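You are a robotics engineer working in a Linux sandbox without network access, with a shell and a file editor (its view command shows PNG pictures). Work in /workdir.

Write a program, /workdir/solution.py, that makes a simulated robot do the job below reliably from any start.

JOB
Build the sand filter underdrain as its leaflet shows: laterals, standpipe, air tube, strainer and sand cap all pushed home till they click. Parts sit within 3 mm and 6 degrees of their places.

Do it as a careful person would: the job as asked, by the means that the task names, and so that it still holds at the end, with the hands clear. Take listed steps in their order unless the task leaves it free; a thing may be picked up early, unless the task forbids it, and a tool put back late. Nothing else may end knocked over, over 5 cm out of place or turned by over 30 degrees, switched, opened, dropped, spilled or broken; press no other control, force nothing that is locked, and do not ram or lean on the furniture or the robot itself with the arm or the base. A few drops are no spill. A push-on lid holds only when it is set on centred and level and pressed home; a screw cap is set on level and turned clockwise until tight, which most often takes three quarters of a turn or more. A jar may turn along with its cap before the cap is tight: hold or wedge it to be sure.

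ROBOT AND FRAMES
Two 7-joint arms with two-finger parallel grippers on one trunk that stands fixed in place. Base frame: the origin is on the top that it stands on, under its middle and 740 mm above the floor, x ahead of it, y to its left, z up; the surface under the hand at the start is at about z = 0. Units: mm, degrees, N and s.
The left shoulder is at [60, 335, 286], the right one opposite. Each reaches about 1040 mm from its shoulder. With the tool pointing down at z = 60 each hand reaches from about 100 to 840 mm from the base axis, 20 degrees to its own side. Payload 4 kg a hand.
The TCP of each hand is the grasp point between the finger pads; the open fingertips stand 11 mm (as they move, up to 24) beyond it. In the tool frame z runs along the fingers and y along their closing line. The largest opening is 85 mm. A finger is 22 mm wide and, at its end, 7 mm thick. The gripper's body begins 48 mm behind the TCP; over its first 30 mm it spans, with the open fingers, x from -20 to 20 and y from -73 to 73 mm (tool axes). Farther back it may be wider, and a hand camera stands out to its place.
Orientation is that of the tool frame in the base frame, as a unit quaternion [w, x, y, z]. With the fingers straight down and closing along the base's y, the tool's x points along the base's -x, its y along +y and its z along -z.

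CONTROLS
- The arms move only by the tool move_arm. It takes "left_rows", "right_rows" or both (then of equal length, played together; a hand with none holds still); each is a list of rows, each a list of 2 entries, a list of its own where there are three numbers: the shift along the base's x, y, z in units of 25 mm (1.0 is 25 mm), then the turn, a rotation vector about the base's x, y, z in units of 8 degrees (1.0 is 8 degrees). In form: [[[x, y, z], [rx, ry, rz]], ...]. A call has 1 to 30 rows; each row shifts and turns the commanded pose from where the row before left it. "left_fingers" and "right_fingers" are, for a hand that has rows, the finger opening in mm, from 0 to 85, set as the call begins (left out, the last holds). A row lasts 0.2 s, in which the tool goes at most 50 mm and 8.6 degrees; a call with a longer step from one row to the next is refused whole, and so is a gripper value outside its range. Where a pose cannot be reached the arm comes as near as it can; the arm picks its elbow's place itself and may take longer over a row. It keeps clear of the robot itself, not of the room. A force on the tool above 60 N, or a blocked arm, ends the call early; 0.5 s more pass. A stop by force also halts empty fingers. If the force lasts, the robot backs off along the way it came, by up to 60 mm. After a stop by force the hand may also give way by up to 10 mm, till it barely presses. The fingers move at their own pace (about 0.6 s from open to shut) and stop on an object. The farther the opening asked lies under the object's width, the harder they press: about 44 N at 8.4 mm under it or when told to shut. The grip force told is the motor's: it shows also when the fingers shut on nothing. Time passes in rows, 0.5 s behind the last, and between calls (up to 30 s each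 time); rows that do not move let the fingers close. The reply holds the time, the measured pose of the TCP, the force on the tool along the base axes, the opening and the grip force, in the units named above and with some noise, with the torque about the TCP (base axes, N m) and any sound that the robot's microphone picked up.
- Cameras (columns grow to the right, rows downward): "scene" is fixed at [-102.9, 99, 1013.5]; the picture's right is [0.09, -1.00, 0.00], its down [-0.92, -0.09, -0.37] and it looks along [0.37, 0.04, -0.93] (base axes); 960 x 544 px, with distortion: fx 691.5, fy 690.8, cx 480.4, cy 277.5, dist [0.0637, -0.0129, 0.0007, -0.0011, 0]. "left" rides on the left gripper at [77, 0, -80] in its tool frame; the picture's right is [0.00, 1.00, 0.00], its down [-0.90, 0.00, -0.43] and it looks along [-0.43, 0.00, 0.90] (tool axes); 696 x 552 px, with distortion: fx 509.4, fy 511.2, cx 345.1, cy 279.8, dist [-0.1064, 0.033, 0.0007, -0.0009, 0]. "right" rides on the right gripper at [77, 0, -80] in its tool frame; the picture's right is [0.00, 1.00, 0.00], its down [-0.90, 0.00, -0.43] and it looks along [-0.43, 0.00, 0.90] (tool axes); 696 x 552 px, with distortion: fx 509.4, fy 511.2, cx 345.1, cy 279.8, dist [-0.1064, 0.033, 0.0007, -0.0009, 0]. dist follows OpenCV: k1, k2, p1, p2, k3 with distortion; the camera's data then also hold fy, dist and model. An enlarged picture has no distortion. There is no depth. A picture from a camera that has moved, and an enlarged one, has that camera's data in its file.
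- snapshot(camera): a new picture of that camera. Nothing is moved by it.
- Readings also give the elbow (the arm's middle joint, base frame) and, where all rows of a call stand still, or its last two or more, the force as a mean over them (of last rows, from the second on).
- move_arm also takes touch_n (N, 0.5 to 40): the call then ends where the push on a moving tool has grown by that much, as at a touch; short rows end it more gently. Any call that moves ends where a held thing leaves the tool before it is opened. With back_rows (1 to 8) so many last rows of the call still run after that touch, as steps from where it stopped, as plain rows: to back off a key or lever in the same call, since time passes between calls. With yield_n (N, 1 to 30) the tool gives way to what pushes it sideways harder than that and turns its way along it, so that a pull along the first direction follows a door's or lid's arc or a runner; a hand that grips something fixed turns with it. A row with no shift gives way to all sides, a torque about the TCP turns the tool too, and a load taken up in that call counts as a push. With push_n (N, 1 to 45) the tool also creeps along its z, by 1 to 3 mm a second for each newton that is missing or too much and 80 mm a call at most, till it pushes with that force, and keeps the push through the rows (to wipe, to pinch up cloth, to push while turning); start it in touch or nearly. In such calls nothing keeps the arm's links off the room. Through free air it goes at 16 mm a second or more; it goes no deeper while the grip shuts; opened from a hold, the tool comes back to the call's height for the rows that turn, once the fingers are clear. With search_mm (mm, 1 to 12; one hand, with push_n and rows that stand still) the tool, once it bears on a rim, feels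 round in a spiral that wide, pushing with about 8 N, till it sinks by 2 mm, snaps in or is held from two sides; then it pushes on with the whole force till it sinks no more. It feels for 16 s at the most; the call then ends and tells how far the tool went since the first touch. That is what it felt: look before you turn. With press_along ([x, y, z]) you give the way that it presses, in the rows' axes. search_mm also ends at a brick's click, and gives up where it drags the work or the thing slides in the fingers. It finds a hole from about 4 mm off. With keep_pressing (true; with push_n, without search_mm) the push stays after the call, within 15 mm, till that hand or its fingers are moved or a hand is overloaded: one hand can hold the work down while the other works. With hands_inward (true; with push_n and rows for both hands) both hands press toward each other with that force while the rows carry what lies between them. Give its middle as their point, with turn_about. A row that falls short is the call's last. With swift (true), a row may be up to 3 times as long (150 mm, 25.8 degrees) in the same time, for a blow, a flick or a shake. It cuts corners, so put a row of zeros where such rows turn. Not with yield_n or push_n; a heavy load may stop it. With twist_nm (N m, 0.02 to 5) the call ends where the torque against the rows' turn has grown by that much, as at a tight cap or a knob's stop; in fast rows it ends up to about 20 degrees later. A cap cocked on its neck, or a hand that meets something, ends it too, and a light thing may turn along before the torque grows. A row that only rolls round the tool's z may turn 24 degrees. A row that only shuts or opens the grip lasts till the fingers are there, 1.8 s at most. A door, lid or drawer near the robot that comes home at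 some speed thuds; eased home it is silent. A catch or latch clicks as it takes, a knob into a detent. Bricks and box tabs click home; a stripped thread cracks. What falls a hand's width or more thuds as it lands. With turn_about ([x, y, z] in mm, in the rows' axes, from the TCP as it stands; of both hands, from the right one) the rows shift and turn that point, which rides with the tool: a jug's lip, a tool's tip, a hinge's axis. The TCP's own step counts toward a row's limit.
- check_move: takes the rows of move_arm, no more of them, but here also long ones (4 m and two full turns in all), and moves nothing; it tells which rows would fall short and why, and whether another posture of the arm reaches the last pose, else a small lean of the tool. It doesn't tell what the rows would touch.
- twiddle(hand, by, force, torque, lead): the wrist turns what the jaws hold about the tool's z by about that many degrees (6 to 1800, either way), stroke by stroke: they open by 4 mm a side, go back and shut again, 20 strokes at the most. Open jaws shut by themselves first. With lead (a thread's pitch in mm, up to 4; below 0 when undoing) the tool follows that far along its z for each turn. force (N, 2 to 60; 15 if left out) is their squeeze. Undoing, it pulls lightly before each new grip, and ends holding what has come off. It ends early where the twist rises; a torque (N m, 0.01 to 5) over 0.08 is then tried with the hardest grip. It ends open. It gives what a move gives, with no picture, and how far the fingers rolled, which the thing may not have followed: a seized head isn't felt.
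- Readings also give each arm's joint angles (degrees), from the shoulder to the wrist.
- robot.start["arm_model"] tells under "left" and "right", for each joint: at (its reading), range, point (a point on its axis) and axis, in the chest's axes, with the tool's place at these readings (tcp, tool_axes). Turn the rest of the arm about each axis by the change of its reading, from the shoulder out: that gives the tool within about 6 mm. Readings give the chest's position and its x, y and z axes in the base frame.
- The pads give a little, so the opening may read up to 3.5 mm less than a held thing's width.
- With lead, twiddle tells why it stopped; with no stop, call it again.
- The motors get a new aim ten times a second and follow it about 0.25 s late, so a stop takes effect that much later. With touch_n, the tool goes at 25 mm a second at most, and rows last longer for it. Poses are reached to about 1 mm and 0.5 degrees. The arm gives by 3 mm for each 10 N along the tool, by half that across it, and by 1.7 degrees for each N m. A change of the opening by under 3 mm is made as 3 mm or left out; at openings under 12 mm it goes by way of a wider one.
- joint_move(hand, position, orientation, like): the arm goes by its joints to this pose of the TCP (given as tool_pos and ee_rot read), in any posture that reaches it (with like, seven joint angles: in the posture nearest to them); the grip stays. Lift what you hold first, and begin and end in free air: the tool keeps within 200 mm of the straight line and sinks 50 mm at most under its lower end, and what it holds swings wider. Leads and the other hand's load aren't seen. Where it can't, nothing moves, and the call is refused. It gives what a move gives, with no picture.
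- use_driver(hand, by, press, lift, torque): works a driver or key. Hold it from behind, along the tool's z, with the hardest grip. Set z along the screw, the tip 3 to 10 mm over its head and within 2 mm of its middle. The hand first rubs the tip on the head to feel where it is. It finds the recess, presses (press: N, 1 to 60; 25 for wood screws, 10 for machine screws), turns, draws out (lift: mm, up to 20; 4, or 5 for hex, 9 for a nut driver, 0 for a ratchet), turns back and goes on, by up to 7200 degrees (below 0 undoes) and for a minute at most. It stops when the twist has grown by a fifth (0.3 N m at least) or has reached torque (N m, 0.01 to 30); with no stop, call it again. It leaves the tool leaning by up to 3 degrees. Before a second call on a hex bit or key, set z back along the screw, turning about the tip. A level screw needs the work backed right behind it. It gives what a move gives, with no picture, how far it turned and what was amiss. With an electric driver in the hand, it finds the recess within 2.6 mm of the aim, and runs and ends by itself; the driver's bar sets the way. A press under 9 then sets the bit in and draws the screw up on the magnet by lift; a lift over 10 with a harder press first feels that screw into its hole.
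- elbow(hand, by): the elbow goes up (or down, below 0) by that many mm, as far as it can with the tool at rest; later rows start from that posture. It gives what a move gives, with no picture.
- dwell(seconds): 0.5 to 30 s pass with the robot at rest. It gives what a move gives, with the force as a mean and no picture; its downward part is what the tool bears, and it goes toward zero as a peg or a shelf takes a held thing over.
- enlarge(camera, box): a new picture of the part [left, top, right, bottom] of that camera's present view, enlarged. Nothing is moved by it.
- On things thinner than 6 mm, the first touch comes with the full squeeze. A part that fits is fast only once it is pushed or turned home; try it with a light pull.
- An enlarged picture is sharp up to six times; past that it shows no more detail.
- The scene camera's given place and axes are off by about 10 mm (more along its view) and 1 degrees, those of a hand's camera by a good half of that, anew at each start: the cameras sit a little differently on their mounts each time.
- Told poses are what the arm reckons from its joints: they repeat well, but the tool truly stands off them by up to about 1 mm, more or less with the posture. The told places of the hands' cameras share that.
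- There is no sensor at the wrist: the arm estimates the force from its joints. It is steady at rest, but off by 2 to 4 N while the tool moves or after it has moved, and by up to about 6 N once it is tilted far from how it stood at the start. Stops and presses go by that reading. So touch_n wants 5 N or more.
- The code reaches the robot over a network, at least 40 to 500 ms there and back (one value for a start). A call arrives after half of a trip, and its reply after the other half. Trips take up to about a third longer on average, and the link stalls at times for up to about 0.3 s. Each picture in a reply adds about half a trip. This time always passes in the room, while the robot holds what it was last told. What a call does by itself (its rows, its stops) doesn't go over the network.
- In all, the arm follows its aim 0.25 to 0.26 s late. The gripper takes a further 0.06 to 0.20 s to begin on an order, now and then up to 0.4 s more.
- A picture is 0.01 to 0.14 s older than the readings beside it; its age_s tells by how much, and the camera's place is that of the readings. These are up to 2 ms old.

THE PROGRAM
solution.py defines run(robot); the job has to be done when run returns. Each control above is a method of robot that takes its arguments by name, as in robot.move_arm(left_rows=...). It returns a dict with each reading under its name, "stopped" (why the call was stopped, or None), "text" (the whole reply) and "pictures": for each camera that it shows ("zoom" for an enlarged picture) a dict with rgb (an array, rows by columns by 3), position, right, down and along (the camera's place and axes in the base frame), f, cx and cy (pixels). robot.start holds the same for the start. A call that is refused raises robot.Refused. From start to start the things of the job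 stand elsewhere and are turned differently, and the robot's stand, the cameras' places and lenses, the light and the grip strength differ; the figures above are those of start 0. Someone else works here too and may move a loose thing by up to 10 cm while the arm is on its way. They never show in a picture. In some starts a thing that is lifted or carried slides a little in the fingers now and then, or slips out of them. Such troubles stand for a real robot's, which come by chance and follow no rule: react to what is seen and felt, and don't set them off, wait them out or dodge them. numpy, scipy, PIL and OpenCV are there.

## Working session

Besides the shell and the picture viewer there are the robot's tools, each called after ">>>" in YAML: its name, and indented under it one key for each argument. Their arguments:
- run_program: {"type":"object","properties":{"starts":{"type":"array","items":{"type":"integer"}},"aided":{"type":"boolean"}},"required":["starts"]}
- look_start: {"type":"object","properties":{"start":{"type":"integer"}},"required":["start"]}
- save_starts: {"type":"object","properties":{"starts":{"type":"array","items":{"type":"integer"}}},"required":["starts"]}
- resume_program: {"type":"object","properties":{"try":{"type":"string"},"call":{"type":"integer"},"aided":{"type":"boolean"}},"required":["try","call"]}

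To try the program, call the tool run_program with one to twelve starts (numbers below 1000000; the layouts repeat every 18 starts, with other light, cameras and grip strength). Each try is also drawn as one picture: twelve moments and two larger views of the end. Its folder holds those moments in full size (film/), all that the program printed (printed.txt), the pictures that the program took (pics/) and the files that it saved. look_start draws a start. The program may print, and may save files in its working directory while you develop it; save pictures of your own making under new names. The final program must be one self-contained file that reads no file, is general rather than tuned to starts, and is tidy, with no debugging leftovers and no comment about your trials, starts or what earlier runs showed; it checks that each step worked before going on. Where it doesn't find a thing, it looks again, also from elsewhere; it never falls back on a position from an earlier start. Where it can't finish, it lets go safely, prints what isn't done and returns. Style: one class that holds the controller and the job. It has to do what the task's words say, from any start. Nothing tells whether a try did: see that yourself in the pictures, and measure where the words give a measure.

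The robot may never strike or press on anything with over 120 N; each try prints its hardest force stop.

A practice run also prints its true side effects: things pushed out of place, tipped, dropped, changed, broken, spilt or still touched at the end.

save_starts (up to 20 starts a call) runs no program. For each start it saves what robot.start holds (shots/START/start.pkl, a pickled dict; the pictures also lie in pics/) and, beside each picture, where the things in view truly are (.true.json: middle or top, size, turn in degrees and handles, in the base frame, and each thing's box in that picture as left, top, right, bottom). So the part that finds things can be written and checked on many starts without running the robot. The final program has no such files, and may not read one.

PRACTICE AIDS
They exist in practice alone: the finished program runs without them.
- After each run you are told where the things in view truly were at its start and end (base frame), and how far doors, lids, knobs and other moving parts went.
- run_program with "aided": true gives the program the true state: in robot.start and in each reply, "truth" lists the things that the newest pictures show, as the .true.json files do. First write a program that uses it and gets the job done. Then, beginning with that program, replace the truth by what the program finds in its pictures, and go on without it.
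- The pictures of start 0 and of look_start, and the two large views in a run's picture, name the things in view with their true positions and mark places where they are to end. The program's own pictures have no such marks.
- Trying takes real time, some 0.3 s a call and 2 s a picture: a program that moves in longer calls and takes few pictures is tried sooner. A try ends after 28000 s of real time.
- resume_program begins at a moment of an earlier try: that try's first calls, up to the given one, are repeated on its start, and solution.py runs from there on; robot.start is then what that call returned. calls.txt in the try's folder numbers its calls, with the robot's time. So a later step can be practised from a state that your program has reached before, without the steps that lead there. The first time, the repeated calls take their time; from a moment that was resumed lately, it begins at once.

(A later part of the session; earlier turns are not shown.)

```bash
cd /workdir; cat src/45_find.py src/50_plan.py
```

```text
    # ------------------------------------------------------------------ finding things

    def chart(self, view):
        """The table from above as colours against the board's wood, and where it can be seen."""
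        points = CHART.reshape(-1, 3)
        room = STAND if self.board.pose is None else self.room
        clear = self.in_sight(view, points) & (distance(room, points, 5) > 3)
        pixels = self.project(view, CHART).astype(np.float32)
        colours = np.log(8 + cv2.remap(cv2.GaussianBlur(view.rgb, None, 0.8), pixels, None,
                                       cv2.INTER_LINEAR))
        clear = clear.reshape(CHART.shape[:2])
        board = self.board.pose if self.board.pose is not None else frame(MIDDLE)
        wood = clear & (np.abs(moved(inv(board), CHART)[..., :2]) < (130, 220)).all(2)
        if wood.sum() > 3000 or self.arms[view.hand].wood is None:
            self.arms[view.hand].wood = np.median(colours[wood if wood.any() else clear], axis=0)
        red, green, blue = np.moveaxis(colours - self.arms[view.hand].wood, -1, 0)
        return Record(view=view, clear=clear, tints=np.dstack([red - green, blue - green, green]))

    def floor(self, point):
        """The height of the board or the table at a point."""
        if self.board.pose is None:
            return 0
        local = moved(inv(self.board.pose), point[None])[0, :2]
        return BOARD_TOP * (np.abs(local) < BOARD_HALF).all()

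    @staticmethod
    def resting(kind, tilt):
        """The pose of a part that stands (0), lies (90) or is upside down (180) at the origin."""
        shape = KINDS[kind]
        height = shape.radius if tilt == 90 else shape.length / 2
        return frame(height * Z, turn(Y, tilt)) @ frame(-shape.length / 2 * Z)

    def patches(self, chart, kind):
        """Where a kind's colour shows in its shape, best first, each with the poses to try."""
        shape, eye = KINDS[kind], self.eye(chart.view)[:3, 3]
        low, high = np.array(shape.colour).T
        tinted = ((chart.tints > low) & (chart.tints < high)).all(2).astype(np.float32)
        for thing in self.things:
            if thing.pose is not None and thing.kind != "board" and kind != "board":
                for pose, size in self.solids_of(thing.kind, thing.pose):
                    corners = moved(pose, CORNERS * np.add(size[:3], 1.5)) - eye
                    drops = corners[:, 2:].clip(None, -1)
                    shadow = eye + corners * (CHART[0, 0, 2] - eye[2]) / drops
                    cells = ((shadow - CHART[0, 0])[:, 1::-1] / CELL).round().astype(np.int32)
                    cv2.fillConvexPoly(tinted, cv2.convexHull(cells), 0)
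        tinted[~chart.clear] = 0.25
        half = int(max(np.hypot(shape.length / 2, shape.radius), 45) / CELL) + 8
        cells = np.moveaxis(np.mgrid[-half:half + 1, -half:half + 1, :1], 0, -1)[:, :, 0] * CELL
        maps = []
        for tilt in shape.rests:
            rest = self.resting(kind, tilt)
            height = self.middle(kind, rest)[2]
            shrink = (eye[2] - BOARD_TOP - height) / (eye[2] - CHART[0, 0, 2])
            away = distance(self.solids_of(kind, rest), cells * shrink + (height - 0.5) * Z, 20)
            solid = distance([(p, (*s[:4], 0)) for p, s in self.solids_of(kind, rest)],
                             cells * shrink + (height - 0.5) * Z, 20)
            inside = (solid if tilt == 90 or kind == "cap" else away) <= 0
            around = (solid > 5) & (solid < 13)
            stencil = (inside / inside.sum() - 0.7 * around / around.sum()).astype(np.float32)
            yaws = np.arange(0, 180, min(15, 550 / shape.length)) if tilt == 90 else shape.yaws
            scores = np.array([cv2.filter2D(tinted, -1, cv2.warpAffine(
                stencil, cv2.getRotationMatrix2D((half, half), float(yaw), 1), stencil.shape),
                borderType=cv2.BORDER_CONSTANT) for yaw in yaws])
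            maps.append((rest, height, scores.max(0), np.take(yaws, scores.argmax(0))))
        best = np.max([scores for _, _, scores, _ in maps], axis=0)
        rows, columns = np.indices(best.shape)
        while best.max() > 0.35:
            peak = np.unravel_index(best.argmax(), best.shape)
            near = np.hypot(rows - peak[0], columns - peak[1]) * CELL < max(25, shape.radius * 1.5)
            poses = []
            for rest, height, scores, yaws in maps:
                cell = np.unravel_index(np.argmax(scores * near), best.shape)
                height += self.floor(CHART[cell]) + shape.raised
                place = eye + (CHART[cell] - eye) * (eye[2] - height) / (eye[2] - CHART[cell][2])
                place[2] = self.floor(place) + shape.raised
                if shape.raised and shape.width:
                    axis = self.part_balls(kind, frame(place, turn(Z, yaws[cell])) @ rest)[:, :3]
                    racks = self.solids_of("board", self.board.pose)[2:]
                    cradled = distance(racks, axis - 3 * Z, 9).min() < 5
                    place[2] -= 0 if cradled else shape.raised
                twins = shape.twins if rest[2, 2] ** 2 < 0.5 or kind == "hub" else [0]
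                poses += [frame(place, turn(Z, yaws[cell] + twin)) @ rest for twin in twins]
            best[near] = 0
            yield poses

    def settle(self, view, thing, poses, slack=1.0):
        """The best fit of a thing near any of the poses, as they are or propped up on something."""
        shape, solids = KINDS[thing.kind], self.neighbours(thing)
        yaw = np.clip(300 / max(shape.length, 2 * shape.radius), 1, 10)
        spread = np.array([4 * slack, 4 * slack, 0.5, 0.5, 0.5, yaw * slack])
        best = self.surest(self.fit(view, shape, pose, spread, solids=solids) for pose in poses)
        for good_enough, guesses in (0.8, self.tipped), (0.6, self.propped):
            if not shape.width or best and best.share > good_enough:
                break
            for guess in (guess for pose in poses for guess in guesses(view, thing, pose)):
                fit = self.fit(view, shape, guess, spread + (0, 0, 4, 5, 5, 0), solids=solids)
                if fit:
                    fit.evidence -= 0.15 * abs(fit.evidence) + 3
                    fit.pose = self.grounded(view, thing, fit.pose, 8)
                    best = self.surest([best, fit])
        return best

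    @staticmethod
    def surest(fits):
        return max(filter(None, fits), key=lambda fit: fit.evidence, default=None)

    def tipped(self, _, thing, pose):
        """A pose as it is and, for a small part near the board's edge, tipped over that."""
        middle = frame(self.middle(thing.kind, pose))
        local = (inv(self.board.pose) @ middle)[:2, 3]
        side = np.argmax(np.abs(local) - BOARD_HALF)
        outward = self.board.pose[:3, side] * np.sign(local[side])
        at_edge = abs(abs(local[side]) - BOARD_HALF[side]) < 45 and KINDS[thing.kind].length <= 50
        tilts = spin(np.cross(Z, outward), [0, 10, 25] if at_edge else [0])
        return middle @ tilts @ inv(middle) @ pose

    def propped(self, view, thing, pose):
        """Poses that look like this one: lying on other things, or hanging in a side socket."""
        middle = frame(self.middle(thing.kind, pose))
        lying = abs(pose[2, 2]) < 0.7
        for axis in [unit(np.cross(Z, pose[:3, 2]))] if lying else (X, Y):
            for tilted in middle @ spin(axis, [0, -12, 12, -25, 25]) @ inv(middle) @ pose:
                yield self.grounded(view, thing, tilted, 70)
        for seat in self.free_seats(thing.kind) if thing.kind == "lateral" else ():
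            hanging = self.hub.last @ seat @ frame(5 * Z, turn(Y, 6))
            if norm((hanging - pose)[:3, 3]) < 40:
                yield hanging

    @staticmethod
    def middle(kind, pose):
        return moved(pose, KINDS[kind].length / 2 * Z[None])[0]

    def grounded(self, view, thing, pose, reach):
        """A pose shifted along the line of sight, which is least sure, till it has support."""
        sight = unit(self.middle(thing.kind, pose) - self.eye(view)[:3, 3])
        shifts = np.outer(np.linspace(-reach, reach, 41), sight)
        skins = moved(pose, KINDS[thing.kind].skin) + shifts[:, None]
        sunk = distance(self.solids(thing), skins, 1).min(1) < -0.2
        return frame(shifts[sunk.argmax()]) @ pose if sunk.any() and not sunk[0] else pose

    def close_up(self, view, kind, pose, margin):
        shape = KINDS[kind]
        size = np.array([shape.radius, shape.radius, shape.length / 2]) + margin
        return self.enlarged(view, moved(pose, CORNERS * size + shape.length / 2 * Z))

    def search(self, chart, thing):
        """Looks for a lost thing all over a chart; after setbacks, less of it has to show."""
        shape, leeway = KINDS[thing.kind], 0.02 * self.setbacks
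        for _, poses in zip(range(4), self.patches(chart, thing.kind)):
            if shape.width:
                fit = self.settle(self.close_up(chart.view, thing.kind, poses[0], 22), thing, poses)
            else:
                fit = self.settle(chart.view, thing, poses, 2)
            if fit and fit.share > 0.55 - leeway and fit.shown > 0.5 - 2 * leeway:
                return self.put(thing, self.right_way_round(thing, fit.pose))

    def right_way_round(self, thing, pose):
        """The air tube's ends look alike: its foot points inward at first, then as last seen."""
        if thing.kind != "air tube":
            return pose
        foot = (self.board.pose if thing.last is None else thing.last)[:2, 3]
        return min(pose, pose @ frame(KINDS[thing.kind].length * Z, turn(X, 180)),
                   key=lambda end: norm(end[:2, 3] - foot))

    def rolled(self, view, pose, rolls, solids=()):
        """The best fit of the brace, whose ring looks the same wherever its eye has swung to."""
        spread = 1, 1, 1, 1, 1, 5
        return self.surest(self.fit(view, KINDS["brace"], guess, spread, guess, solids)
                           for guess in pose @ spin(Z, rolls))

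    def search_seats(self, hand, thing):
        """Looks whether a part is in its seat; a brace with its eye beside the tube is not."""
        shape = KINDS[thing.kind]
        for seat in self.free_seats(thing.kind):
            pose = self.hub.pose @ seat
            middle, solids = self.middle(thing.kind, pose), self.neighbours(thing)
            if not self.aim_camera(hand, middle, 280, range(0, 360, 30), SLANTS + (0, -35)):
                continue
            view = self.close_up(self.snapshot(hand), thing.kind, pose, 25)
            fit = self.fit(view, shape, pose, (2, 2, 2, 1.5, 1.5, 1.5), solids=solids)
            if fit and thing.kind == "brace":
                fit = self.rolled(view, fit.pose, range(-72, 73, 12), solids)
            if fit and fit.share > 0.6 and fit.shown > 0.3:
                if norm(between(pose, fit.pose)[3:]) > 12:
                    self.put(thing, fit.pose)
                    raise Trouble(f"the {thing.kind} sits askew on its seat")
                thing.seat, thing.pose, thing.home = seat, pose, not shape.clicks
                return
        raise Trouble(f"the {thing.kind} is not to be seen")

    def put(self, thing, pose):
        """Notes a thing's pose, and that of all that goes with it."""
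        thing.pose = thing.last = pose
        if thing is self.board and len(self.fitted()) == 1:
            self.room = STAND + [(pose @ local, size) for local, size in SURROUNDINGS]
        for fitted in self.fitted() if thing is self.hub else ():
            fitted.pose = pose @ fitted.seat

    def fitted(self, kinds=KINDS):
        return [thing for thing in self.things if thing.seat is not None and thing.kind in kinds]

    def assembly(self, kinds=KINDS):
        """The hub with what has been fitted to it, as one shape."""
        members = [(KINDS[thing.kind], thing.seat) for thing in self.fitted(kinds)]
        return Record(members=members, length=70, radius=51,
                      grooves=max(member.grooves for member, _ in members))

    def track(self, view):
        """Follows the known things in a picture, and forgets those that are no longer there."""
        for thing in self.things:
            if thing.pose is None or thing.seat is not None and thing is not self.hub:
                continue
            shape = self.assembly() if thing is self.hub else KINDS[thing.kind]
            solids = self.neighbours(thing)
            fit = self.fit(view, shape, thing.pose, (3, 3, 0.3, 0.2, 0.2, 1.5), solids=solids)
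            if fit and fit.shown > 0.3 and fit.share < 0.6:
                if KINDS[thing.kind].width:
                    closer = self.close_up(view, thing.kind, thing.pose, 15)
                    fit = self.settle(closer, thing, [thing.pose])
                else:
                    fit = self.surest(
                        self.fit(view, shape, guess, (size, size, 0.3, 0.2, 0.2, 3), solids=solids)
                        for guess in thing.pose @ spin(Z, [0, -7, 7]) for size in (3, 12))
            if fit and fit.shown > 0.3:
                if fit.share < 0.45:
                    thing.pose = thing.pose if thing is self.board else None
                elif not KINDS[thing.kind].width:
                    self.put(thing, upright(fit.pose))
                elif norm((fit.pose - thing.pose)[:3, 3]) > 2.5:
                    self.put(thing, fit.pose)

    def overviews(self, hand):
        """Pictures of the table from one viewpoint after another."""
        self.rest(OTHER[hand])
        for target, slant, reach in VIEWPOINTS:
            if self.aim_camera(hand, np.array(target), reach, (0, 20, -20), SLANTS + slant):
                yield self.snapshot(hand)

    def look_over(self, hand):
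        """Brings the places of all things up to date, looking on while one is missing."""
        hub_seen = False
        for view in self.overviews(hand):
            self.track(view)
            chart = self.chart(view)
            for thing in self.things:
                if thing.pose is None:
                    self.search(chart, thing)
            hub_seen |= self.hub.pose is not None
            self.put(self.hub, self.hub.last)
            if hub_seen and all(thing.pose is not None for thing in self.things):
                break
        if not hub_seen:
            raise Trouble("the hub is not to be seen")

    def get_bearings(self, hand):
        """Finds the board and the hub, and calibrates a hand's camera by them."""
        for view in self.overviews(hand):
            for thing in (self.board, self.hub):
                chart = self.chart(view)
                if thing.pose is None:
                    self.search(chart, thing)
            if self.board.pose is not None and self.hub.pose is not None:
                break
        else:
            raise Trouble("the board with the hub is not to be seen")
        views, top = [view], self.hub.pose[:3, 3] + 45 * Z
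        for heading, slant, offset in HUB_VIEWS:
            headings = heading, heading + 15, heading - 15
            if self.aim_camera(hand, top + offset, 200, headings, SLANTS + slant):
                views.append(self.snapshot(hand))
        for spread in ((7, 7, 10, 1, 1, 2), (1.5, 1.5, 1.5, 0.5, 0.5, 0.5)):
            fits = [self.fit(view, KINDS["hub"], self.hub.pose, spread) for view in views]
            fits = [fit for fit in fits if fit and fit.share > 0.45]
            if len(fits) < 2:
                raise Trouble(f"the {hand} camera cannot be calibrated")
            self.put(self.hub, self.calibrate(hand, fits))

    # ------------------------------------------------------------------ choosing grips

    @staticmethod
    def same_poses(kind, pose):
        """The poses of a part that cannot be told from this one."""
        if kind == "brace":
            return pose[None]
        downward = np.degrees(np.arctan2(-pose[2, 1], -pose[2, 0]))
        return pose @ spin(Z, downward + np.arange(0, 360, 15))

    @staticmethod
    def tool_poses(grips, width):
        """The penalties of these grips, and the tool's poses in the part's frame."""
        penalties, tips = map(np.array, zip(*grips))
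        return penalties, tips @ frame(-finger_reach(width) * Z)

    def reaches(self, hand, thing, poses, grips, path, balls=None):
        """All ways to have a hand at one of the poses with one of the grips, with their costs.

        path gives, for the tool's poses there and the part's, the poses to be passed.
        """
        pose, grip = (v.ravel() for v in np.indices((len(poses), len(grips))))
        tools = poses[pose] @ grips[grip]
        keep = (np.abs(tools[:, 2, 1]) < 0.75) & (tools[:, 2, 2] < 0.1)
        pose, grip, tools = pose[keep], grip[keep], tools[keep]
        balls = hand_balls(KINDS[thing.kind].width, self.play) if balls is None else balls
        paths, solids = np.stack(path(tools, poses[pose]), 1), self.solids(thing)
        other, found = self.rest_posture(OTHER[hand]), []
        for first in range(0, len(paths) + 1, BATCH):
            batch = paths[first:first + BATCH]
            index, track, cost = self.stations(hand, batch, balls, solids, other)
            found.append((first + index, track, cost))
        index, track, cost = map(np.concatenate, zip(*found))
        cost += 60 * np.abs(tools[index, 2, 1])
        return Record(hand=hand, goal=pose[index], pose=poses[pose[index]], choice=grip[index],
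                      grip=grips[grip[index]], track=track, cost=cost)

    def takings(self, hand, thing, poses, grips):
        def path(tools, poses):
            lifted = frame(np.outer(self.lift(thing, poses), Z)) @ tools
            return [tools @ frame(-70 * Z), tools @ frame(-30 * Z), tools, lifted]

        return self.reaches(hand, thing, poses, grips, path)

    @staticmethod
    def lift(thing, poses):
        """How far to lift a part clear of its neighbours, or of the standpipe that it hangs on."""
        return np.where(poses[..., 2, 3] > 150, KINDS[thing.kind].depth + 20, 50)

    def givings(self, hand, thing, poses, grips, fitting):
        def path(tools, poses):
            way = (KINDS[thing.kind].depth + HOVER) * poses[:, :3, 2] if fitting else HOVER * Z
            return [frame(way + 40 * Z) @ tools, frame(way) @ tools, tools, tools @ frame(-40 * Z)]

        ways = self.reaches(hand, thing, poses, grips, path)
        if fitting and KINDS[thing.kind].clicks:
            ways.cost += 4 * self.weakness(ways)
        return ways

    def pushings(self, hand, thing):
        """The ways to press the fingertips on the rear end of a part in its seat."""
        def path(tools, poses):
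            behind_it = frame((CATCH_ZONE + HOVER) * poses[:, :3, 2]) @ tools
            return [frame(40 * Z) @ behind_it, behind_it, tools]

        shape = KINDS[thing.kind]
        penalties, grips = self.tool_poses(shape.pushes, shape.push_width)
        ways = self.reaches(hand, thing, self.same_poses(thing.kind, thing.pose), grips, path,
                            hand_balls(shape.push_width))
        ways.cost += penalties[ways.choice] + 20 * self.weakness(ways)
        return ways

    @staticmethod
    def hand_gaps(tools, width, solids):
        """For each pose of the tool, the free space between the gripper and the solids."""
        balls = hand_balls(width)
        return (distance(solids, moved(tools, balls[:, :3]), balls[:, 3] + 9) - balls[:, 3]).min(1)

    def footholds(self, thing, width):
        """Poses of the tool, drawn by lot, with a fingertip close beside a part or in its bore."""
        shape = KINDS[thing.kind]
        skin, spots = moved(thing.pose, shape.skin), self.part_balls(thing.kind, thing.pose)[:, :3]
        for spot in spots:
            heights = skin[norm((skin - spot)[:, :2], axis=1) < shape.radius + 2, 2]
            spot[2] = heights.max() - min(7, np.ptp(heights) / 2)
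        spots = self.random.choice(spots, 20000)
        spots[:, :2] += self.random.uniform(-1, 1, (len(spots), 2)) * (shape.radius + 18)
        tips = fingertips_down(width, (0, 20, -20, 40, -40)) @ frame((width / 2 + 3.5) * Y)
        tools = frame(spots) @ self.random.choice(tips, len(spots))
        gaps = self.hand_gaps(tools, width, self.solids_of(thing.kind, thing.pose))
        tools = tools[(gaps > 1.5) & (gaps < 5)]
        return tools[self.hand_gaps(tools, width, self.solids(thing)) > 0.5][:1500]

    def shovings(self, hand, thing, tools, width, shift):
        """The ways to push a part along from those footholds that lie behind it."""
        def path(tools, _):
            ends = frame(shift) @ tools
            return [tools @ frame(-60 * Z), tools, (tools + ends) / 2, ends, ends @ frame(-40 * Z)]

        own = self.solids_of(thing.kind, thing.pose)
        tools = tools[self.hand_gaps(frame(9 * unit(shift)) @ tools, width, own) < -2]
        ways = self.reaches(hand, thing, tools, np.eye(4)[None], path, hand_balls(width))
        tips = ways.pose[:, :3] @ (0, -width / 2, finger_reach(width), 1)
        aside = np.cross(tips - self.middle(thing.kind, thing.pose), unit(shift))[:, 2]
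        ways.cost += 4 * np.abs(aside) + 60 * np.abs(ways.pose[:, 2, 0])
        return ways

    def free_shifts(self, thing):
        """The shifts that nothing is in the way of and that give a part more room, best first."""
        skin = moved(thing.pose, KINDS[thing.kind].skin[::5])
        sweeps = skin + np.linspace(0, SHOVES, 9)[:, :, None]
        gaps = distance(self.solids(thing), sweeps, 1).min(2)
        room = distance(self.obstacles(thing), sweeps[[0, -1]], 45).mean(2)
        inward = norm(skin.mean(0) - MIDDLE) - norm(skin.mean(0) + SHOVES - MIDDLE, axis=1)
        gain = room[1] - room[0] + 0.05 * inward
        gain[gaps.min(0) < gaps[0].clip(None, 0) - 1.5] = 0
        return [SHOVES[k] for k in np.argsort(-gain) if gain[k] > 0]

    def weakness(self, ways):
        """By how much the wrist falls short of the hardest push in each of these ways."""
        if not len(ways.cost):
            return 0
        strength = self.strength(ways.hand, ways.track[:, 2], ways.pose[:, :3, 2])
        return (HARDEST_PUSH - strength).clip(0)

    def carries(self, hand, thing, starts, goals, fitting, penalties=0):
        """The ways to pick a thing up at any of the starts, costed up to the best of the goals."""
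        shape = KINDS[thing.kind]
        grip_penalties, grips = self.tool_poses(
            [*shape.grips, *(() if fitting else shape.turning_grips)], shape.width)
        take = self.takings(hand, thing, starts, grips)
        take.cost += grip_penalties[take.choice]
        onward, useful = np.full(len(take.cost), np.inf), []
        for choice in dict.fromkeys(take.choice[np.argsort(take.cost)]):
            alike = any(np.allclose(grips[choice, :3, :3], grips[k, :3, :3]) for k in useful)
            if alike and not fitting or len(useful) == 16:
                continue
            give = self.givings(hand, thing, goals, grips[choice][None], fitting)
            useful += [choice] if len(give.cost) else []
            give.cost += np.broadcast_to(penalties, len(goals))[give.goal]
            effort = self.effort(take.track[take.choice == choice, -1], give.track[:, 0])
            onward[take.choice == choice] = (effort + give.cost).min(1, initial=np.inf)
        take.cost += onward
        return take

    def choose(self, options, backed=False):
        """The cheapest of all these ways from where the arms are, or None.

        backed: the other hand is to hold the hub meanwhile, if it can.
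        Ways like those that have gone wrong time after time are avoided.
        """
        choices = []
        for ways in options:
            cost = ways.cost + 0.5 * self.effort(self.joints(ways.hand), ways.track[:, 0])[0]
            tips = (ways.pose @ ways.grip)[:, :3] @ (0, 0, 20, 1)
            for other in self.shunned if self.setbacks > 1 else ():
                cost += 200 * np.exp(-norm(tips - other.tip, axis=1) / 10)
                if other.hand == ways.hand:
                    cost += 200 * np.exp(-self.effort(other.posture, ways.track[:, 0])[0] / 20)
            for k in np.argsort(cost)[:8]:
                hold = self.holding(OTHER[ways.hand], ways.track[k, 2]) if backed else None
                choices.append(Record(
                    hand=ways.hand, pose=ways.pose[k], grip=ways.grip[k], posture=ways.track[k, 0],
                    tip=tips[k], hold=hold, cost=cost[k] + 200 * (backed and not hold)))
                if hold or not backed:
                    break
        best = min((c for c in choices if c.cost < np.inf), key=lambda c: c.cost, default=None)
        self.chosen = best or self.chosen
        return best

    def holding(self, hand, other):
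        """How a hand can press on the hub's ring, beside the other arm in that posture."""
        ring = frame(self.hub.pose[:3, 3] + KINDS["hub"].length * Z)
        tools = ring @ fingertips_down(RIM_WIDTH, (0, 15, -15, 28, -28))
        paths = np.stack([frame(45 * Z) @ tools, frame(4 * Z) @ tools], 1)
        index, track, cost = self.stations(hand, paths, hand_balls(RIM_WIDTH), self.solids(), other)
        if not len(index):
            return None
        cost += self.effort(self.joints(hand), track[:, 0])[0] + 80 * np.abs(tools[index, 2, 0])
        return Record(posture=track[np.argmin(cost), 0], tool=tools[index[np.argmin(cost)]])

    def clearance(self, kind, poses, solids, limit):
        """The free space round a part in each of the poses."""
        balls = self.part_balls(kind, np.eye(4))
        centres, radii = moved(poses, balls[:, :3]), balls[:, 3]
        return (distance(solids, centres, radii + limit) - radii).min(1)

    def star(self):
        """The space that the laterals need."""
        return [block((0, 180), (-14, 14), (-60, 70), self.hub.pose @ spin(Z, a)) for a in BRANCHES]

    def obstacles(self, thing):
        """All that may be in a thing's way, which the tops of the table and the board are not."""
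        return self.room[1:] + self.neighbours(thing)[1:]

    def free_seats(self, kind):
        taken = [thing.seat for thing in self.fitted([kind])]
        return [seat for seat in KINDS[kind].seats if not any(seat is other for other in taken)]

    def loose(self, without):
        return [thing for thing in self.parts
                if thing is not without and thing.seat is None and thing.pose is not None]

    def fitting_poses(self, thing):
        """The poses of a part in all those of its seats that nothing loose is in the way of."""
        shape, poses = KINDS[thing.kind], [np.zeros((0, 4, 4))]
        loose = [solid for other in self.loose(thing)
                 for solid in self.solids_of(other.kind, other.pose)]
        for seat in self.free_seats(thing.kind):
            way = self.hub.pose @ seat @ frame(np.outer([0, shape.depth + HOVER], Z))
            if self.clearance(thing.kind, way, loose, 5).min() > 1:
                poses.append(self.same_poses(thing.kind, way[0]))
        return np.concatenate(poses)

    def way_to_fit(self, thing):
        starts, goals = self.same_poses(thing.kind, thing.pose), self.fitting_poses(thing)
        return self.choose([self.carries(hand, thing, starts, goals, True) for hand in OTHER])

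    def culprit(self, thing):
        """A loose part that keeps this one from being fitted, or else this one itself.

        The loose parts are thought away one after another, till there is a way.
        """
        for other in self.loose(thing)[-1:]:
            pose, other.pose = other.pose, None
            found = other if self.way_to_fit(thing) else self.culprit(thing)
            other.pose = pose
            return found
        return thing

    def parking_poses(self, thing):
        """Free places on the board from which a part can be fitted later, with their costs."""
        shape = KINDS[thing.kind]
        spots = moved(self.board.pose, np.mgrid[-120:121:20, -270:271:20, :1].reshape(3, -1).T)
        obstacles = self.star() + self.obstacles(thing)
        poses, room = [], []
        for tilt in shape.rests[:2]:
            rest = self.resting(thing.kind, tilt)
            grid = frame(spots[:, None], turn(Z, np.arange(0, 360, 30))) @ rest
            gaps = self.clearance(thing.kind, grid.reshape(-1, 4, 4), obstacles, 45)
            gaps = gaps.reshape(len(spots), -1)
            for _ in range(5):
                best = np.argmax(gaps.mean(1) + gaps.max(1) - 0.03 * norm(spots - MIDDLE, axis=1))
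                poses += list(grid[best, gaps[best] > 10])
                room += list(gaps[best, gaps[best] > 10])
                gaps[norm(spots - spots[best], axis=1) < 70] = -100
        poses, cost = np.reshape(poses, (-1, 4, 4)), np.full(len(poses), 400.0)
        seats = np.concatenate([self.same_poses(thing.kind, self.hub.pose @ seat)
                                for seat in self.free_seats(thing.kind)])
        for hand in OTHER:
            ways = self.carries(hand, thing, poses, seats, True)
            np.minimum.at(cost, ways.goal, ways.cost)
        return poses, cost - 3 * np.array(room)
```

```bash
cd /workdir; cat src/40_sight.py; cat dev/p2.py dev/mc.py dev/t10.py dev/build.sh dev/res.sh
```

```text
    # ------------------------------------------------------------------ pictures

    @staticmethod
    def camera_pose(picture):
        axes = np.array([picture["right"], picture["down"], picture["along"]]).T
        return frame(picture["position"], Rotation.from_matrix(axes).as_matrix())

    def view_of(self, hand, picture):
        """A picture with its lens, and the balls of the robot that may hide things in it."""
        fingers = hand_balls(self.now[hand + "_width"])
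        fingers = fingers[fingers[:, 2] > -65]
        centres, radii = self.arm_balls(OTHER[hand], self.joints(OTHER[hand])[None],
                                        self.carried_balls(OTHER[hand]))
        screens = np.r_[np.c_[moved(self.tool(hand), fingers[:, :3]), fingers[:, 3] + 2],
                        np.c_[centres[0], radii]]
        return Record(hand=hand, rgb=np.asarray(picture["rgb"], np.float32), screens=screens,
                      told=self.camera_pose(picture), centre=(picture["cx"], picture["cy"]),
                      focal=(picture["f"], picture.get("fy", picture["f"])),
                      lens=picture.get("dist", np.zeros(5)))

    def snapshot(self, hand):
        self.command("dwell", seconds=0.5)
        return self.view_of(hand, self.robot.snapshot(camera=hand)["pictures"][hand])

    def enlarged(self, view, points):
        """A sharper picture of these points, while the camera stands as it did for the view."""
        size = np.array(view.rgb.shape[1::-1])
        pixels = self.project(view, points).clip(0, size)
        half = size / 2 * np.clip((np.ptp(pixels, axis=0) / size).max(), 0.2, 0.95)
        middle = ((pixels.min(0) + pixels.max(0)) / 2).clip(half, size - half)
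        box = np.r_[middle - half, middle + half].astype(int).tolist()
        reply = self.robot.enlarge(camera=view.hand, box=box)
        return self.view_of(view.hand, reply["pictures"]["zoom"])

    def eye(self, view):
        return view.told @ self.arms[view.hand].correction

    def project(self, view, points):
        seen = moved(inv(self.eye(view)), points)
        x, y = np.moveaxis(seen[..., :2] / seen[..., 2:].clip(1), -1, 0).clip(-1.5, 1.5)
        k1, k2, p1, p2, k3 = view.lens
        r2 = x * x + y * y
        gain = 1 + r2 * (k1 + r2 * (k2 + r2 * k3))
        bent = np.stack([x * gain + 2 * p1 * x * y + p2 * (r2 + 2 * x * x),
                         y * gain + 2 * p2 * x * y + p1 * (r2 + 2 * y * y)], -1)
        return bent * view.focal + view.centre

    def in_sight(self, view, points, solids=()):
        """Which points lie in the picture, hidden neither by the robot nor by the solids."""
        eye, pixels = self.eye(view)[:3, 3], self.project(view, points)
        seen = ((pixels > 4) & (pixels < np.array(view.rgb.shape[1::-1]) - 5)).all(1)
        rays, depth = unit(points - eye), norm(points - eye, axis=1)[:, None]
        offsets = view.screens[:, :3] - eye
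        along = (rays @ offsets.T).clip(0, depth)
        miss = (offsets ** 2).sum(1) - along * (2 * rays @ offsets.T - along)
        seen &= (miss > view.screens[:, 3] ** 2).all(1)
        if len(solids) and seen.any():
            back = np.geomspace(2, min(depth.min() * 0.7, 330), 44)[:, None]
            samples = points[seen, None] - back * rays[seen, None]
            seen[seen] = distance(solids, samples, 0).min(1) > -0.6
        return seen

    # ------------------------------------------------------------------ fitting outlines

    @staticmethod
    def outline(shape, eye, spacing, fine):
        """Points along the edges that show from the eye, and the edges' directions.

        Creases count only between faces that look wider than fine.
        """
        points, ways, lines = [], [], list(shape.lines)
        for offset, section in shape.turned:
            section, centre = np.array(section, float), offset * X
            faces = (np.roll(section, -1, axis=0) - section)[:, ::-1] * (1, -1)
            away, bearing = np.hypot(*(eye - centre)[:2]), np.arctan2(*(eye - centre)[1::-1])
            for k, (radius, height) in enumerate(section):
                if radius == 0:
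                    continue
                angles = np.linspace(0, 2 * np.pi, int(6.3 * radius / spacing) + 8, endpoint=False)
                toward = unit(np.c_[away * np.cos(angles - bearing) - radius,
                                    np.full(len(angles), eye[2] - height)])
                before, after = toward @ faces[k - 1], toward @ faces[k]
                sharp = unit(faces[k - 1]) @ unit(faces[k]) < 0.78
                angles = angles[(before * after < 0) | sharp & (np.minimum(before, after) > fine)]
                outward = np.c_[np.cos(angles), np.sin(angles), 0 * angles]
                points.append(centre + radius * outward + height * Z)
                ways.append(np.cross(Z, outward))
                if faces[k, 0] > 2:
                    grazing = radius - faces[k, 1] / faces[k, 0] * (eye[2] - height)
                    for side in (-1, 1) if abs(grazing) < away else ():
                        tangent = bearing + side * np.arccos(grazing / away)
                        outward = turn(Z, np.degrees(tangent)) @ X
                        lines.append([centre + r * outward + z * Z
                                      for r, z in (section[k], section[(k + 1) % len(section)])])
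        for radius, height in shape.stripes if fine < 0.8 else ():
            outward = turn(Z, np.arange(0, 360, 115 * spacing / radius)) @ X
            outward = outward[outward @ unit(eye - height * Z) > 0.4]
            points.append(radius * outward + height * Z)
            ways.append(np.cross(Z, outward))
        for a, b in np.array(lines, float):
            count = int(norm(b - a) / spacing + 0.7)
            points.append(a + np.outer((np.arange(count) + 0.5) / max(count, 1), b - a))
            ways.append(np.tile(unit(b - a), (count, 1)))
        points, ways = np.concatenate(points), np.concatenate(ways)
        rays = points[:, None] + np.arange(1.5, 70, 1.3)[:, None] * unit(eye - points)[:, None]
        shows = distance(shape.solids, rays, 0).min(1) > -0.6
        return points[shows], ways[shows]

    @staticmethod
    def contrast(image, pixels, normals, step, count):
        """The strength of edges along each normal, count steps to either side of its pixel."""
        image = cv2.GaussianBlur(image, None, 0.4 * step) if step > 1.5 else image
        across = np.arange(-count, count + 1)[:, None] * step * normals[:, None]
        along = (normals[:, None, ::-1] * (1, -1)) * max(step, 1.2)
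        profile = sum(cv2.remap(image, (pixels[:, None] + across + k * along).astype(np.float32),
                                None, cv2.INTER_LINEAR, borderMode=cv2.BORDER_REPLICATE)
                      for k in (-1, 0, 1)) / 3
        slope = gaussian_filter1d(profile, 1.1, axis=1, order=1, mode="nearest")
        grey = slope.mean(2, keepdims=True)
        strength = np.sqrt(grey[..., 0] ** 2 + 2 * ((slope - grey) ** 2).sum(2))
        return strength / (profile.mean((1, 2))[:, None] + 30) / FAINT_EDGE

    def fit(self, view, shape, pose, spread, pivot=None, solids=(), focus=None):
        """The pose near a guess that lays a shape's outline on the picture's edges.

        spread: how far the guess may be off, along and about the pivot's axes. focus: the span
        of the part's length that counts. The result tells what share of the outline is in
        sight and what share of that lies on edges, or is None if too little shows.
        """
        low, high = focus or (0, shape.length)
        middle = moved(pose, Z[None] * (low + high) / 2)[0]
        pivot = frame(middle) if pivot is None else pivot
        scale = view.focal[0] / norm(self.eye(view)[:3, 3] - middle)
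        grain = max(1, 0.13 * scale)
        spacing = max(3 * grain / scale, shape.radius / 30, (high - low) / 100)
        state, spread, image = np.zeros(6), np.array(spread, float), view.rgb
        if shape.grooves:
            size = 2 * int(0.7 * shape.grooves * scale + 1.5) + 1
            image = cv2.morphologyEx(image, cv2.MORPH_CLOSE, np.ones((size, size)))

        def posed(state):
            return pivot @ screw(state * spread) @ inv(pivot) @ pose

        for stage, width in enumerate((1, 0.3, 0, 0, 0, 0)):
            if stage < 3:
                edges = []
                for member, place in shape.members or [(shape, np.eye(4))]:
                    eye = (inv(posed(state) @ place) @ self.eye(view))[:3, 3]
                    points, ways = self.outline(member, eye, spacing, 2.5 * grain / scale)
                    edges.append((moved(place, points), ways @ place[:3, :3].T))
                points, ways = map(np.concatenate, zip(*edges))
                seen = (points[:, 2] >= low - 0.1) & (points[:, 2] <= high + 0.1)
                whole = seen.sum()
                seen &= self.in_sight(view, moved(posed(state), points), solids)
                if seen.sum() < 15:
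                    return None
                points, ways = points[seen], ways[seen]
            pixels = self.project(view, moved(posed(state), points))
            normals = unit(self.project(view, moved(posed(state), points + 0.1 * ways)) - pixels)
            normals = normals[:, ::-1] * (1, -1)
            nudged = self.project(view, moved(posed(state + 0.01 * np.eye(6)), points))
            rates = ((nudged - pixels) * normals).sum(2).T / 0.01
            if width:
                reach = 2.5 * width * np.percentile(norm(rates, axis=1), 80) + 4 * grain
                step = max(grain, reach / 36)
                table = self.contrast(image, pixels, normals, step, int(reach / step))
                state = self.best_overlay(table, rates / step, state, width)
                continue
            table = self.contrast(image, pixels, normals, 0.7 * grain, 8)
            left, middle, right = table[:, :-2], table[:, 1:-1], table[:, 2:]
            curvature = (4 * middle - 2 * left - 2 * right).clip(1e-6)
            offsets = np.arange(-7, 8) + (right - left) / curvature
            merit = middle ** 2 / (1 + middle ** 2) * ((middle > left) & (middle >= right))
            pick = np.arange(len(table)), np.argmax(merit * np.exp(-(offsets / 4) ** 2), axis=1)
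            offsets, merit = 0.7 * grain * offsets[pick].clip(-8, 8), merit[pick]
            weights = merit / (1 + (offsets / (grain * (1.2 if stage < 4 else 0.7))) ** 2)
            weights *= 80 / max(len(weights), 40) / grain ** 2
            normal = (rates.T * weights) @ rates + np.eye(6)
            state = state + np.linalg.solve(normal, rates.T @ (weights * offsets) - state)
        hits = merit * np.exp(-(offsets / (1.5 * grain)) ** 2)
        return Record(pose=posed(state), hits=hits, share=hits.mean(), shown=len(hits) / whole,
                      evidence=(hits - 0.45).sum() * spacing, view=view, points=points,
                      normals=normals, marks=(pixels * normals).sum(1) + offsets, weights=weights)

    def best_overlay(self, table, rates, state, width):
        """A random search, narrowing as it goes, for the state that meets the most edges."""
        table = table ** 2 / (2 + table ** 2)
        rows, middle = np.arange(len(table)), table.shape[1] // 2
        mean, scatter = np.zeros(6), np.eye(6) * width ** 2
        for _ in range(7):
            draws = self.random.multivariate_normal(mean, scatter, 700, method="cholesky")
            blur = 0.2 * np.sqrt(((rates @ scatter) * rates).sum(1).mean()) + 0.3
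            index = np.rint(draws @ rates.T + middle).astype(int).clip(0, 2 * middle)
            merit = gaussian_filter1d(table, blur, axis=1)[rows, index].mean(1)
            best = np.argsort(0.004 * ((state + draws) ** 2).sum(1) - merit)[:35]
            mean = draws[best].mean(0)
            scatter = 0.85 * np.cov(draws[best].T) + 0.1 * scatter
        return state + mean

    def calibrate(self, hand, fits):
        """Finds from fits of the hub how the camera sits on the hand; gives the hub's pose."""
        arm, guess = self.arms[hand], upright(fits[0].pose)
        spread = np.r_[6, 6, 6, 1, 1, 1, 20, 20, 0.4, 0.2, 0.2, 5, [0.35] * 3 * len(fits)]

        def misfit(state):
            steps = state * spread
            arm.correction, errors = screw(steps[:6]), [state]
            for fit, stray in zip(fits, steps[12:].reshape(-1, 3)):
                points = moved(guess @ screw(steps[6:12]), fit.points)
                pixels = self.project(fit.view, points + stray)
                errors.append(((pixels * fit.normals).sum(1) - fit.marks) * np.sqrt(fit.weights))
            return np.concatenate(errors)

        steps = least_squares(misfit, np.zeros(len(spread))).x * spread
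        arm.correction = screw(steps[:6])
        return guess @ screw(steps[6:12])

from world import *
import sys
def dry(n,weak):
    r,b=world(n); log=[]
    def grasp(thing,way):
        b.take_turn(way,KINDS[thing.kind].width+b.play); thing.last=way.pose
        b.slide(way.hand,way.pose@way.grip); b.set_fingers(way.hand,KINDS[thing.kind].width)
        b.arms[way.hand].load,thing.grip,thing.pose=thing,inv(way.grip),None; b.slide(way.hand,frame(50*Z)@b.tool(way.hand))
        log.append(f"{thing.kind[:5]}:{way.hand[0]}{np.degrees(np.arcsin(-way.grip[2,2])):.0f}/{way.cost:.0f}"+'T'*(b.play<10))
    def drive(hand,home,axis,depth,limit):
        b.slide(hand,home); st=b.strength(hand,b.joints(hand)[None],axis[None])[0]; th=b.arms[hand].load
        if not th: log.append(f"p:{hand[0]}{np.degrees(np.arcsin(np.clip(-b.tool(hand)[:3,2]@axis,-1,1))):.0f}")
        log[-1]+=(f">{np.degrees(np.arctan2(axis[1],axis[0]))%360:.0f}" if axis[2]<.5 else '')+f"({min(st,99):.0f})"+('WEAK' if axis[2]<.5 and not held[0] else '')
        b.clicked=not th or (not weak and limit>20 and (axis[2]>.5 or held[0])); held[0]=0; return 0,50
    held=[0]; hh=b.hold_hub
    def hold_hub(h,o): hh(h,o); held[0]=1
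    b.hold_hub=hold_hub
    pd=b.put_down
    def put_down(hand,g,p):
        th=b.arms[hand].load; pd(hand,g,p); log[-1]+=f">P{(th.pose-b.hub.pose)[:2,3].round().astype(int)}"
    b.grasp,b.drive,b.put_down=grasp,drive,put_down
    b.measure_grip=b.measure_seat=lambda *a:None; b.snapshot=lambda h:None
    b.look_over=lambda h:(b.rest(OTHER[h]),b.aim_camera(h,np.array(VIEWPOINTS[0][0]),560,(0,20,-20),SLANTS))
    rt=b.route
    def route(hand,goal):
        try: return rt(hand,goal)
        except Trouble:
            import traceback; ends=np.array([b.joints(hand),goal]); g=b.gaps(hand,ends,b.carried_balls(hand),b.solids())
            print('NOWAY',[f.name for f in traceback.extract_stack()[-5:-1]],hand,ends.round(),g.min(1),g.argmin(1),b.forward(hand,ends)[0][:,:3,3],b.forward(hand,ends)[0][:,:3,2],'other',b.joints(OTHER[hand]).round(),b.tool(OTHER[hand])[:3,3])
            print(b.gaps(hand,np.linspace(*ends,20),b.carried_balls(hand),b.solids()).min(1)); raise
    b.route=route
    t0=time.time()
    for _ in range(35):
        if not b.pending(): break
        try: b.next_move()
        except Trouble as e: log.append("TROUBLE "+str(e)); pickle.dump({k:v for k,v in b.__dict__.items() if not callable(v) and k!='robot'},open(f'/tmp/tr{n}.pkl','wb')); b.setbacks+=2; b.shunned+=[b.chosen] if b.chosen else []; assert b.setbacks<7
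        else: b.setbacks,b.shunned=0,[]
    print(n,f'sim {r.t:.0f} cpu {time.time()-t0:.0f}',' '.join(log),flush=True)
for n in map(int,sys.argv[2:]): dry(n,int(sys.argv[1]))
"""random drops against the planner: mc.py first last"""
from world import *
import sys,copy,time,os
def rig(r,b,log):
    def grasp(thing,way):
        b.take_turn(way,KINDS[thing.kind].width+b.play); thing.last=way.pose
        b.slide(way.hand,way.pose@way.grip); b.set_fingers(way.hand,KINDS[thing.kind].width)
        b.arms[way.hand].load,thing.grip,thing.pose=thing,inv(way.grip),None; b.slide(way.hand,frame(50*Z)@b.tool(way.hand))
        log.append(f"{thing.kind[:5]}:{way.hand[0]}{np.degrees(np.arcsin(np.clip(-way.grip[2,2],-1,1))):.0f}@{way.grip[2,3]:.0f}"+'T'*(b.play<10))
    def drive(hand,home,axis,depth,limit):
        b.slide(hand,home); b.clicked=True; log[-1]+='>fit'; return 0,50
    pd=b.put_down
    def put_down(hand,g,p):
        th=b.arms[hand].load; pd(hand,g,p); log[-1]+=">P"
    b.grasp,b.drive,b.put_down=grasp,drive,put_down
    b.hold_hub=b.release_hub=b.measure_grip=b.measure_seat=lambda *a:None; b.snapshot=lambda h:None
    b.look_over=lambda h:(b.rest(OTHER[h]),b.aim_camera(h,np.array(VIEWPOINTS[0][0]),560,(0,20,-20),SLANTS))
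    b.travel=lambda h,q:(r.setq(h,q),setattr(b,'now',r.reply()))
    if hasattr(b,'shove'):
        dg=b.shove
        def drag(th):
            p=th.pose
            if not dg(th): return False
            th.pose=th.last; log.append(f'DRAG {th.kind[:5]} {(th.pose-p)[:2,3].round().astype(int)} {b.chosen.hand[0]}{b.chosen.pose[2,0]:.1f} w{b.now[b.chosen.hand+"_width"]:.0f}'); return True
        b.shove=drag
def skin(kind):
    circle=turn(Z,np.arange(0,360,20))@X
    return np.concatenate([o*X+r*circle+z*Z for o,sec in KINDS[kind].turned for a,c in loop(sec) for r,z in np.linspace(a,c,max(2,int(norm(np.subtract(a,c))/5)))])
def gap(b,th,poses):
    S=[s for i,s in enumerate(b.solids(th))]
    return distance(S,moved(poses,skin(th.kind)),3).min(1)
def drop(b,th,g):
    sh=KINDS[th.kind]; H=b.hub.pose[:3,3]
    while 1:
        p=H+(g.uniform(-150,150),g.uniform(-170,220),0); p[2]=b.floor(p)
        pose=frame(p,turn(Z,g.uniform(0,360)))@b.resting(th.kind,g.choice(sh.rests))
        if gap(b,th,pose[None])[0]>-0.3:
            if g.random()<0.6:
                d=unit(np.cross(Z,pose[:3,2]))*g.choice([-1,1]) if abs(pose[2,2])<.5 else turn(Z,g.uniform(0,360))@X
                path=frame(np.outer(np.arange(0,g.uniform(20,120),1.),d))@pose; bad=gap(b,th,path)<-0.3
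                pose=path[bad.argmax()-1] if bad.any() else path[-1]
                m=b.middle(th.kind,pose)
                if b.floor(m)!=p[2]:
                    pose=frame((b.floor(m)-p[2])*Z)@pose
                    if gap(b,th,pose[None])[0]<-0.3: continue
            return pose,'flat'
        if sh.length>100 and g.random()<0.5:   # lowest propped pose
            mid=frame(b.middle(th.kind,pose)); ax=unit(np.cross(Z,pose[:3,2])); best=None
            for t in range(-25,26,2):
                path=frame(np.outer(np.arange(70,-1,-1.),Z))@mid@spin(ax,t)@inv(mid)@pose; bad=gap(b,th,path)<-0.3
                k=bad.argmax()-1
                if k>0 and (best is None or k>best[0]): best=k,path[k]
            if best: return best[1],'prop'
def scene(seed):
    g=np.random.default_rng(seed); n=int(g.integers(18)); r,b=world(n)
    k=int(g.choice([1,2,3,4,5,5,6,7,8,9,10,11])); seats=list(g.permutation(6))
    lat=list(g.permutation(6)); order=[b.parts[i] for i in lat]+b.parts[6:]
    for i,t in enumerate(order[:k]):
        t.seat=KINDS[t.kind].seats[seats[i] if i<6 else 0]; t.pose=b.hub.pose@t.seat; t.home=True
    for t in b.parts[8:]:
        if t.seat is None and b.clearance(t.kind,t.pose[None],b.star(),30)[0]<18:
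            P,c=b.parking_poses(t); t.pose=P[c.argmin()]
    th=order[k]; th.pose,how=drop(b,th,g); th.last=th.pose
    return r,b,th,f'{seed} L{n} k{k} {th.kind} {how} {(b.middle(th.kind,th.pose)-b.hub.pose[:3,3]).round().astype(int)} {th.pose[:3,2].round(1)}'
def trial(seed):
    r,b,th,name=scene(seed); log=[]; rig(r,b,log); t0=time.time(); M.print=lambda *a:log.append('!'+str(a[-1]).replace('the ',''))
    b.recover=lambda:[setattr(a,'load',None) for a in b.arms.values()]
    bad=0
    for _ in range(14):
        if th.home or bad==BAD: break
        if b.attempt(b.next_move): b.setbacks,b.shunned,bad=0,[],0
        else: b.setbacks+=1; bad+=1
    print('OK  ' if th.home else 'FAIL',name,f'{time.time()-t0:.0f}s',' '.join(log),flush=True)
BAD=int(os.environ.get('BAD',1))
if __name__=='__main__':
    a=sys.argv[1:]
    for s in (range(int(a[1]),int(a[2])) if a[0]=='r' else map(int,a)): trial(s)
"""measure_grip on stored views: t10.py [perturb] files"""
from world import *
import sys,time
from harness import NAMES as N2
r,b=world(0)
def test(f,slid=0,turned=0):
    d=pickle.load(open(f,'rb')); b.things,b.arms,b.now=d['things'],d['arms'],d['now']; hand=d['hand']; th=b.arms[hand].load
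    if th is None or not d['truth']: return
    v=d['view']; v.rgb=v.rgb.astype(np.float32); b.check_load=lambda h:None; sh=KINDS[th.kind]
    place=inv(th.grip)[2,3]; lean=np.degrees(np.arctan2(th.grip[0,2],th.grip[2,2])); pads=frame(moved(th.grip,place*Z[None])[0],turn(Y,lean))
    th.grip=pads@spin(Y,turned)@inv(pads)@th.grip@frame(slid*Z)
    fits=[]; fit=Builder.fit
    def logged(*a,**k):
        x=fit(b,*a,**k); fits.append(x); return x
    b.fit=logged; t0=time.time()
    try: b.measure_grip(hand,v); ok='ok  '
    except Trouble: ok='FAIL'
    pose=d['tool']@th.grip; c=moved(pose,np.array([[-11.5*(th.kind=='brace'),0,sh.length/2]]))[0]
    ts=[t for t in d['truth'] if t['name']==N2[th.kind] and 'centre' in t]
    if not ts: return
    t=min(ts,key=lambda t:norm(t['centre']-c)); e=norm(c-t['centre']); te=np.degrees(np.arccos(np.clip(pose[2,2],-1,1)))-t['tilt']
    s=sorted([round(float(x.share),2) for x in fits if x],reverse=True)
    print(ok,f[8:],th.kind,slid,turned,f'err {e:.1f} tilt {te:.1f} n{len(fits)}',s[:6],f'{time.time()-t0:.1f}s','WRONG'*bool(ok!='FAIL' and (e>3 or abs(te)>4)),flush=True)
if __name__=='__main__':
    if sys.argv[1]=='p':
        g=np.random.default_rng(int(sys.argv[2])); fs=sorted(glob.glob('../runs/03*/dbg/[0-9]*.pkl'))
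        for f in g.choice(fs,int(sys.argv[3])):
            k=[a.load.kind for a in pickle.load(open(f,'rb'))['arms'].values() if a.load]
            if not k: continue
            L=KINDS[k[0]].length
            test(f,int(g.uniform(-30,30) if L>60 else g.uniform(-7,7)),0 if k[0]=='air tube' else int(g.uniform(-22,22)))
    else:
        for f in sys.argv[1:]: test(f)
#!/bin/bash
cd /workdir; cat src/[0-9]*.py > dev/main.py; python3 -c "import sys; sys.path.insert(0,'dev'); import main" && wc -l dev/main.py
#!/bin/bash
# res.sh run call [moves]
cat > /workdir/solution.py <<X
import sys,os
sys.path.insert(0,'/workdir/dev')
import main as M, harness
M.print=lambda *a:None
def body(b):
    if not ${3:-0}: return M.Builder.build(b)
    for _ in range(${3:-0}): b.attempt(b.next_move)
def run(robot):
    harness.go(robot,M,resume='/workdir/runs/$1/dbg/state_$(printf %04d $2).pkl',body=body)
X
```

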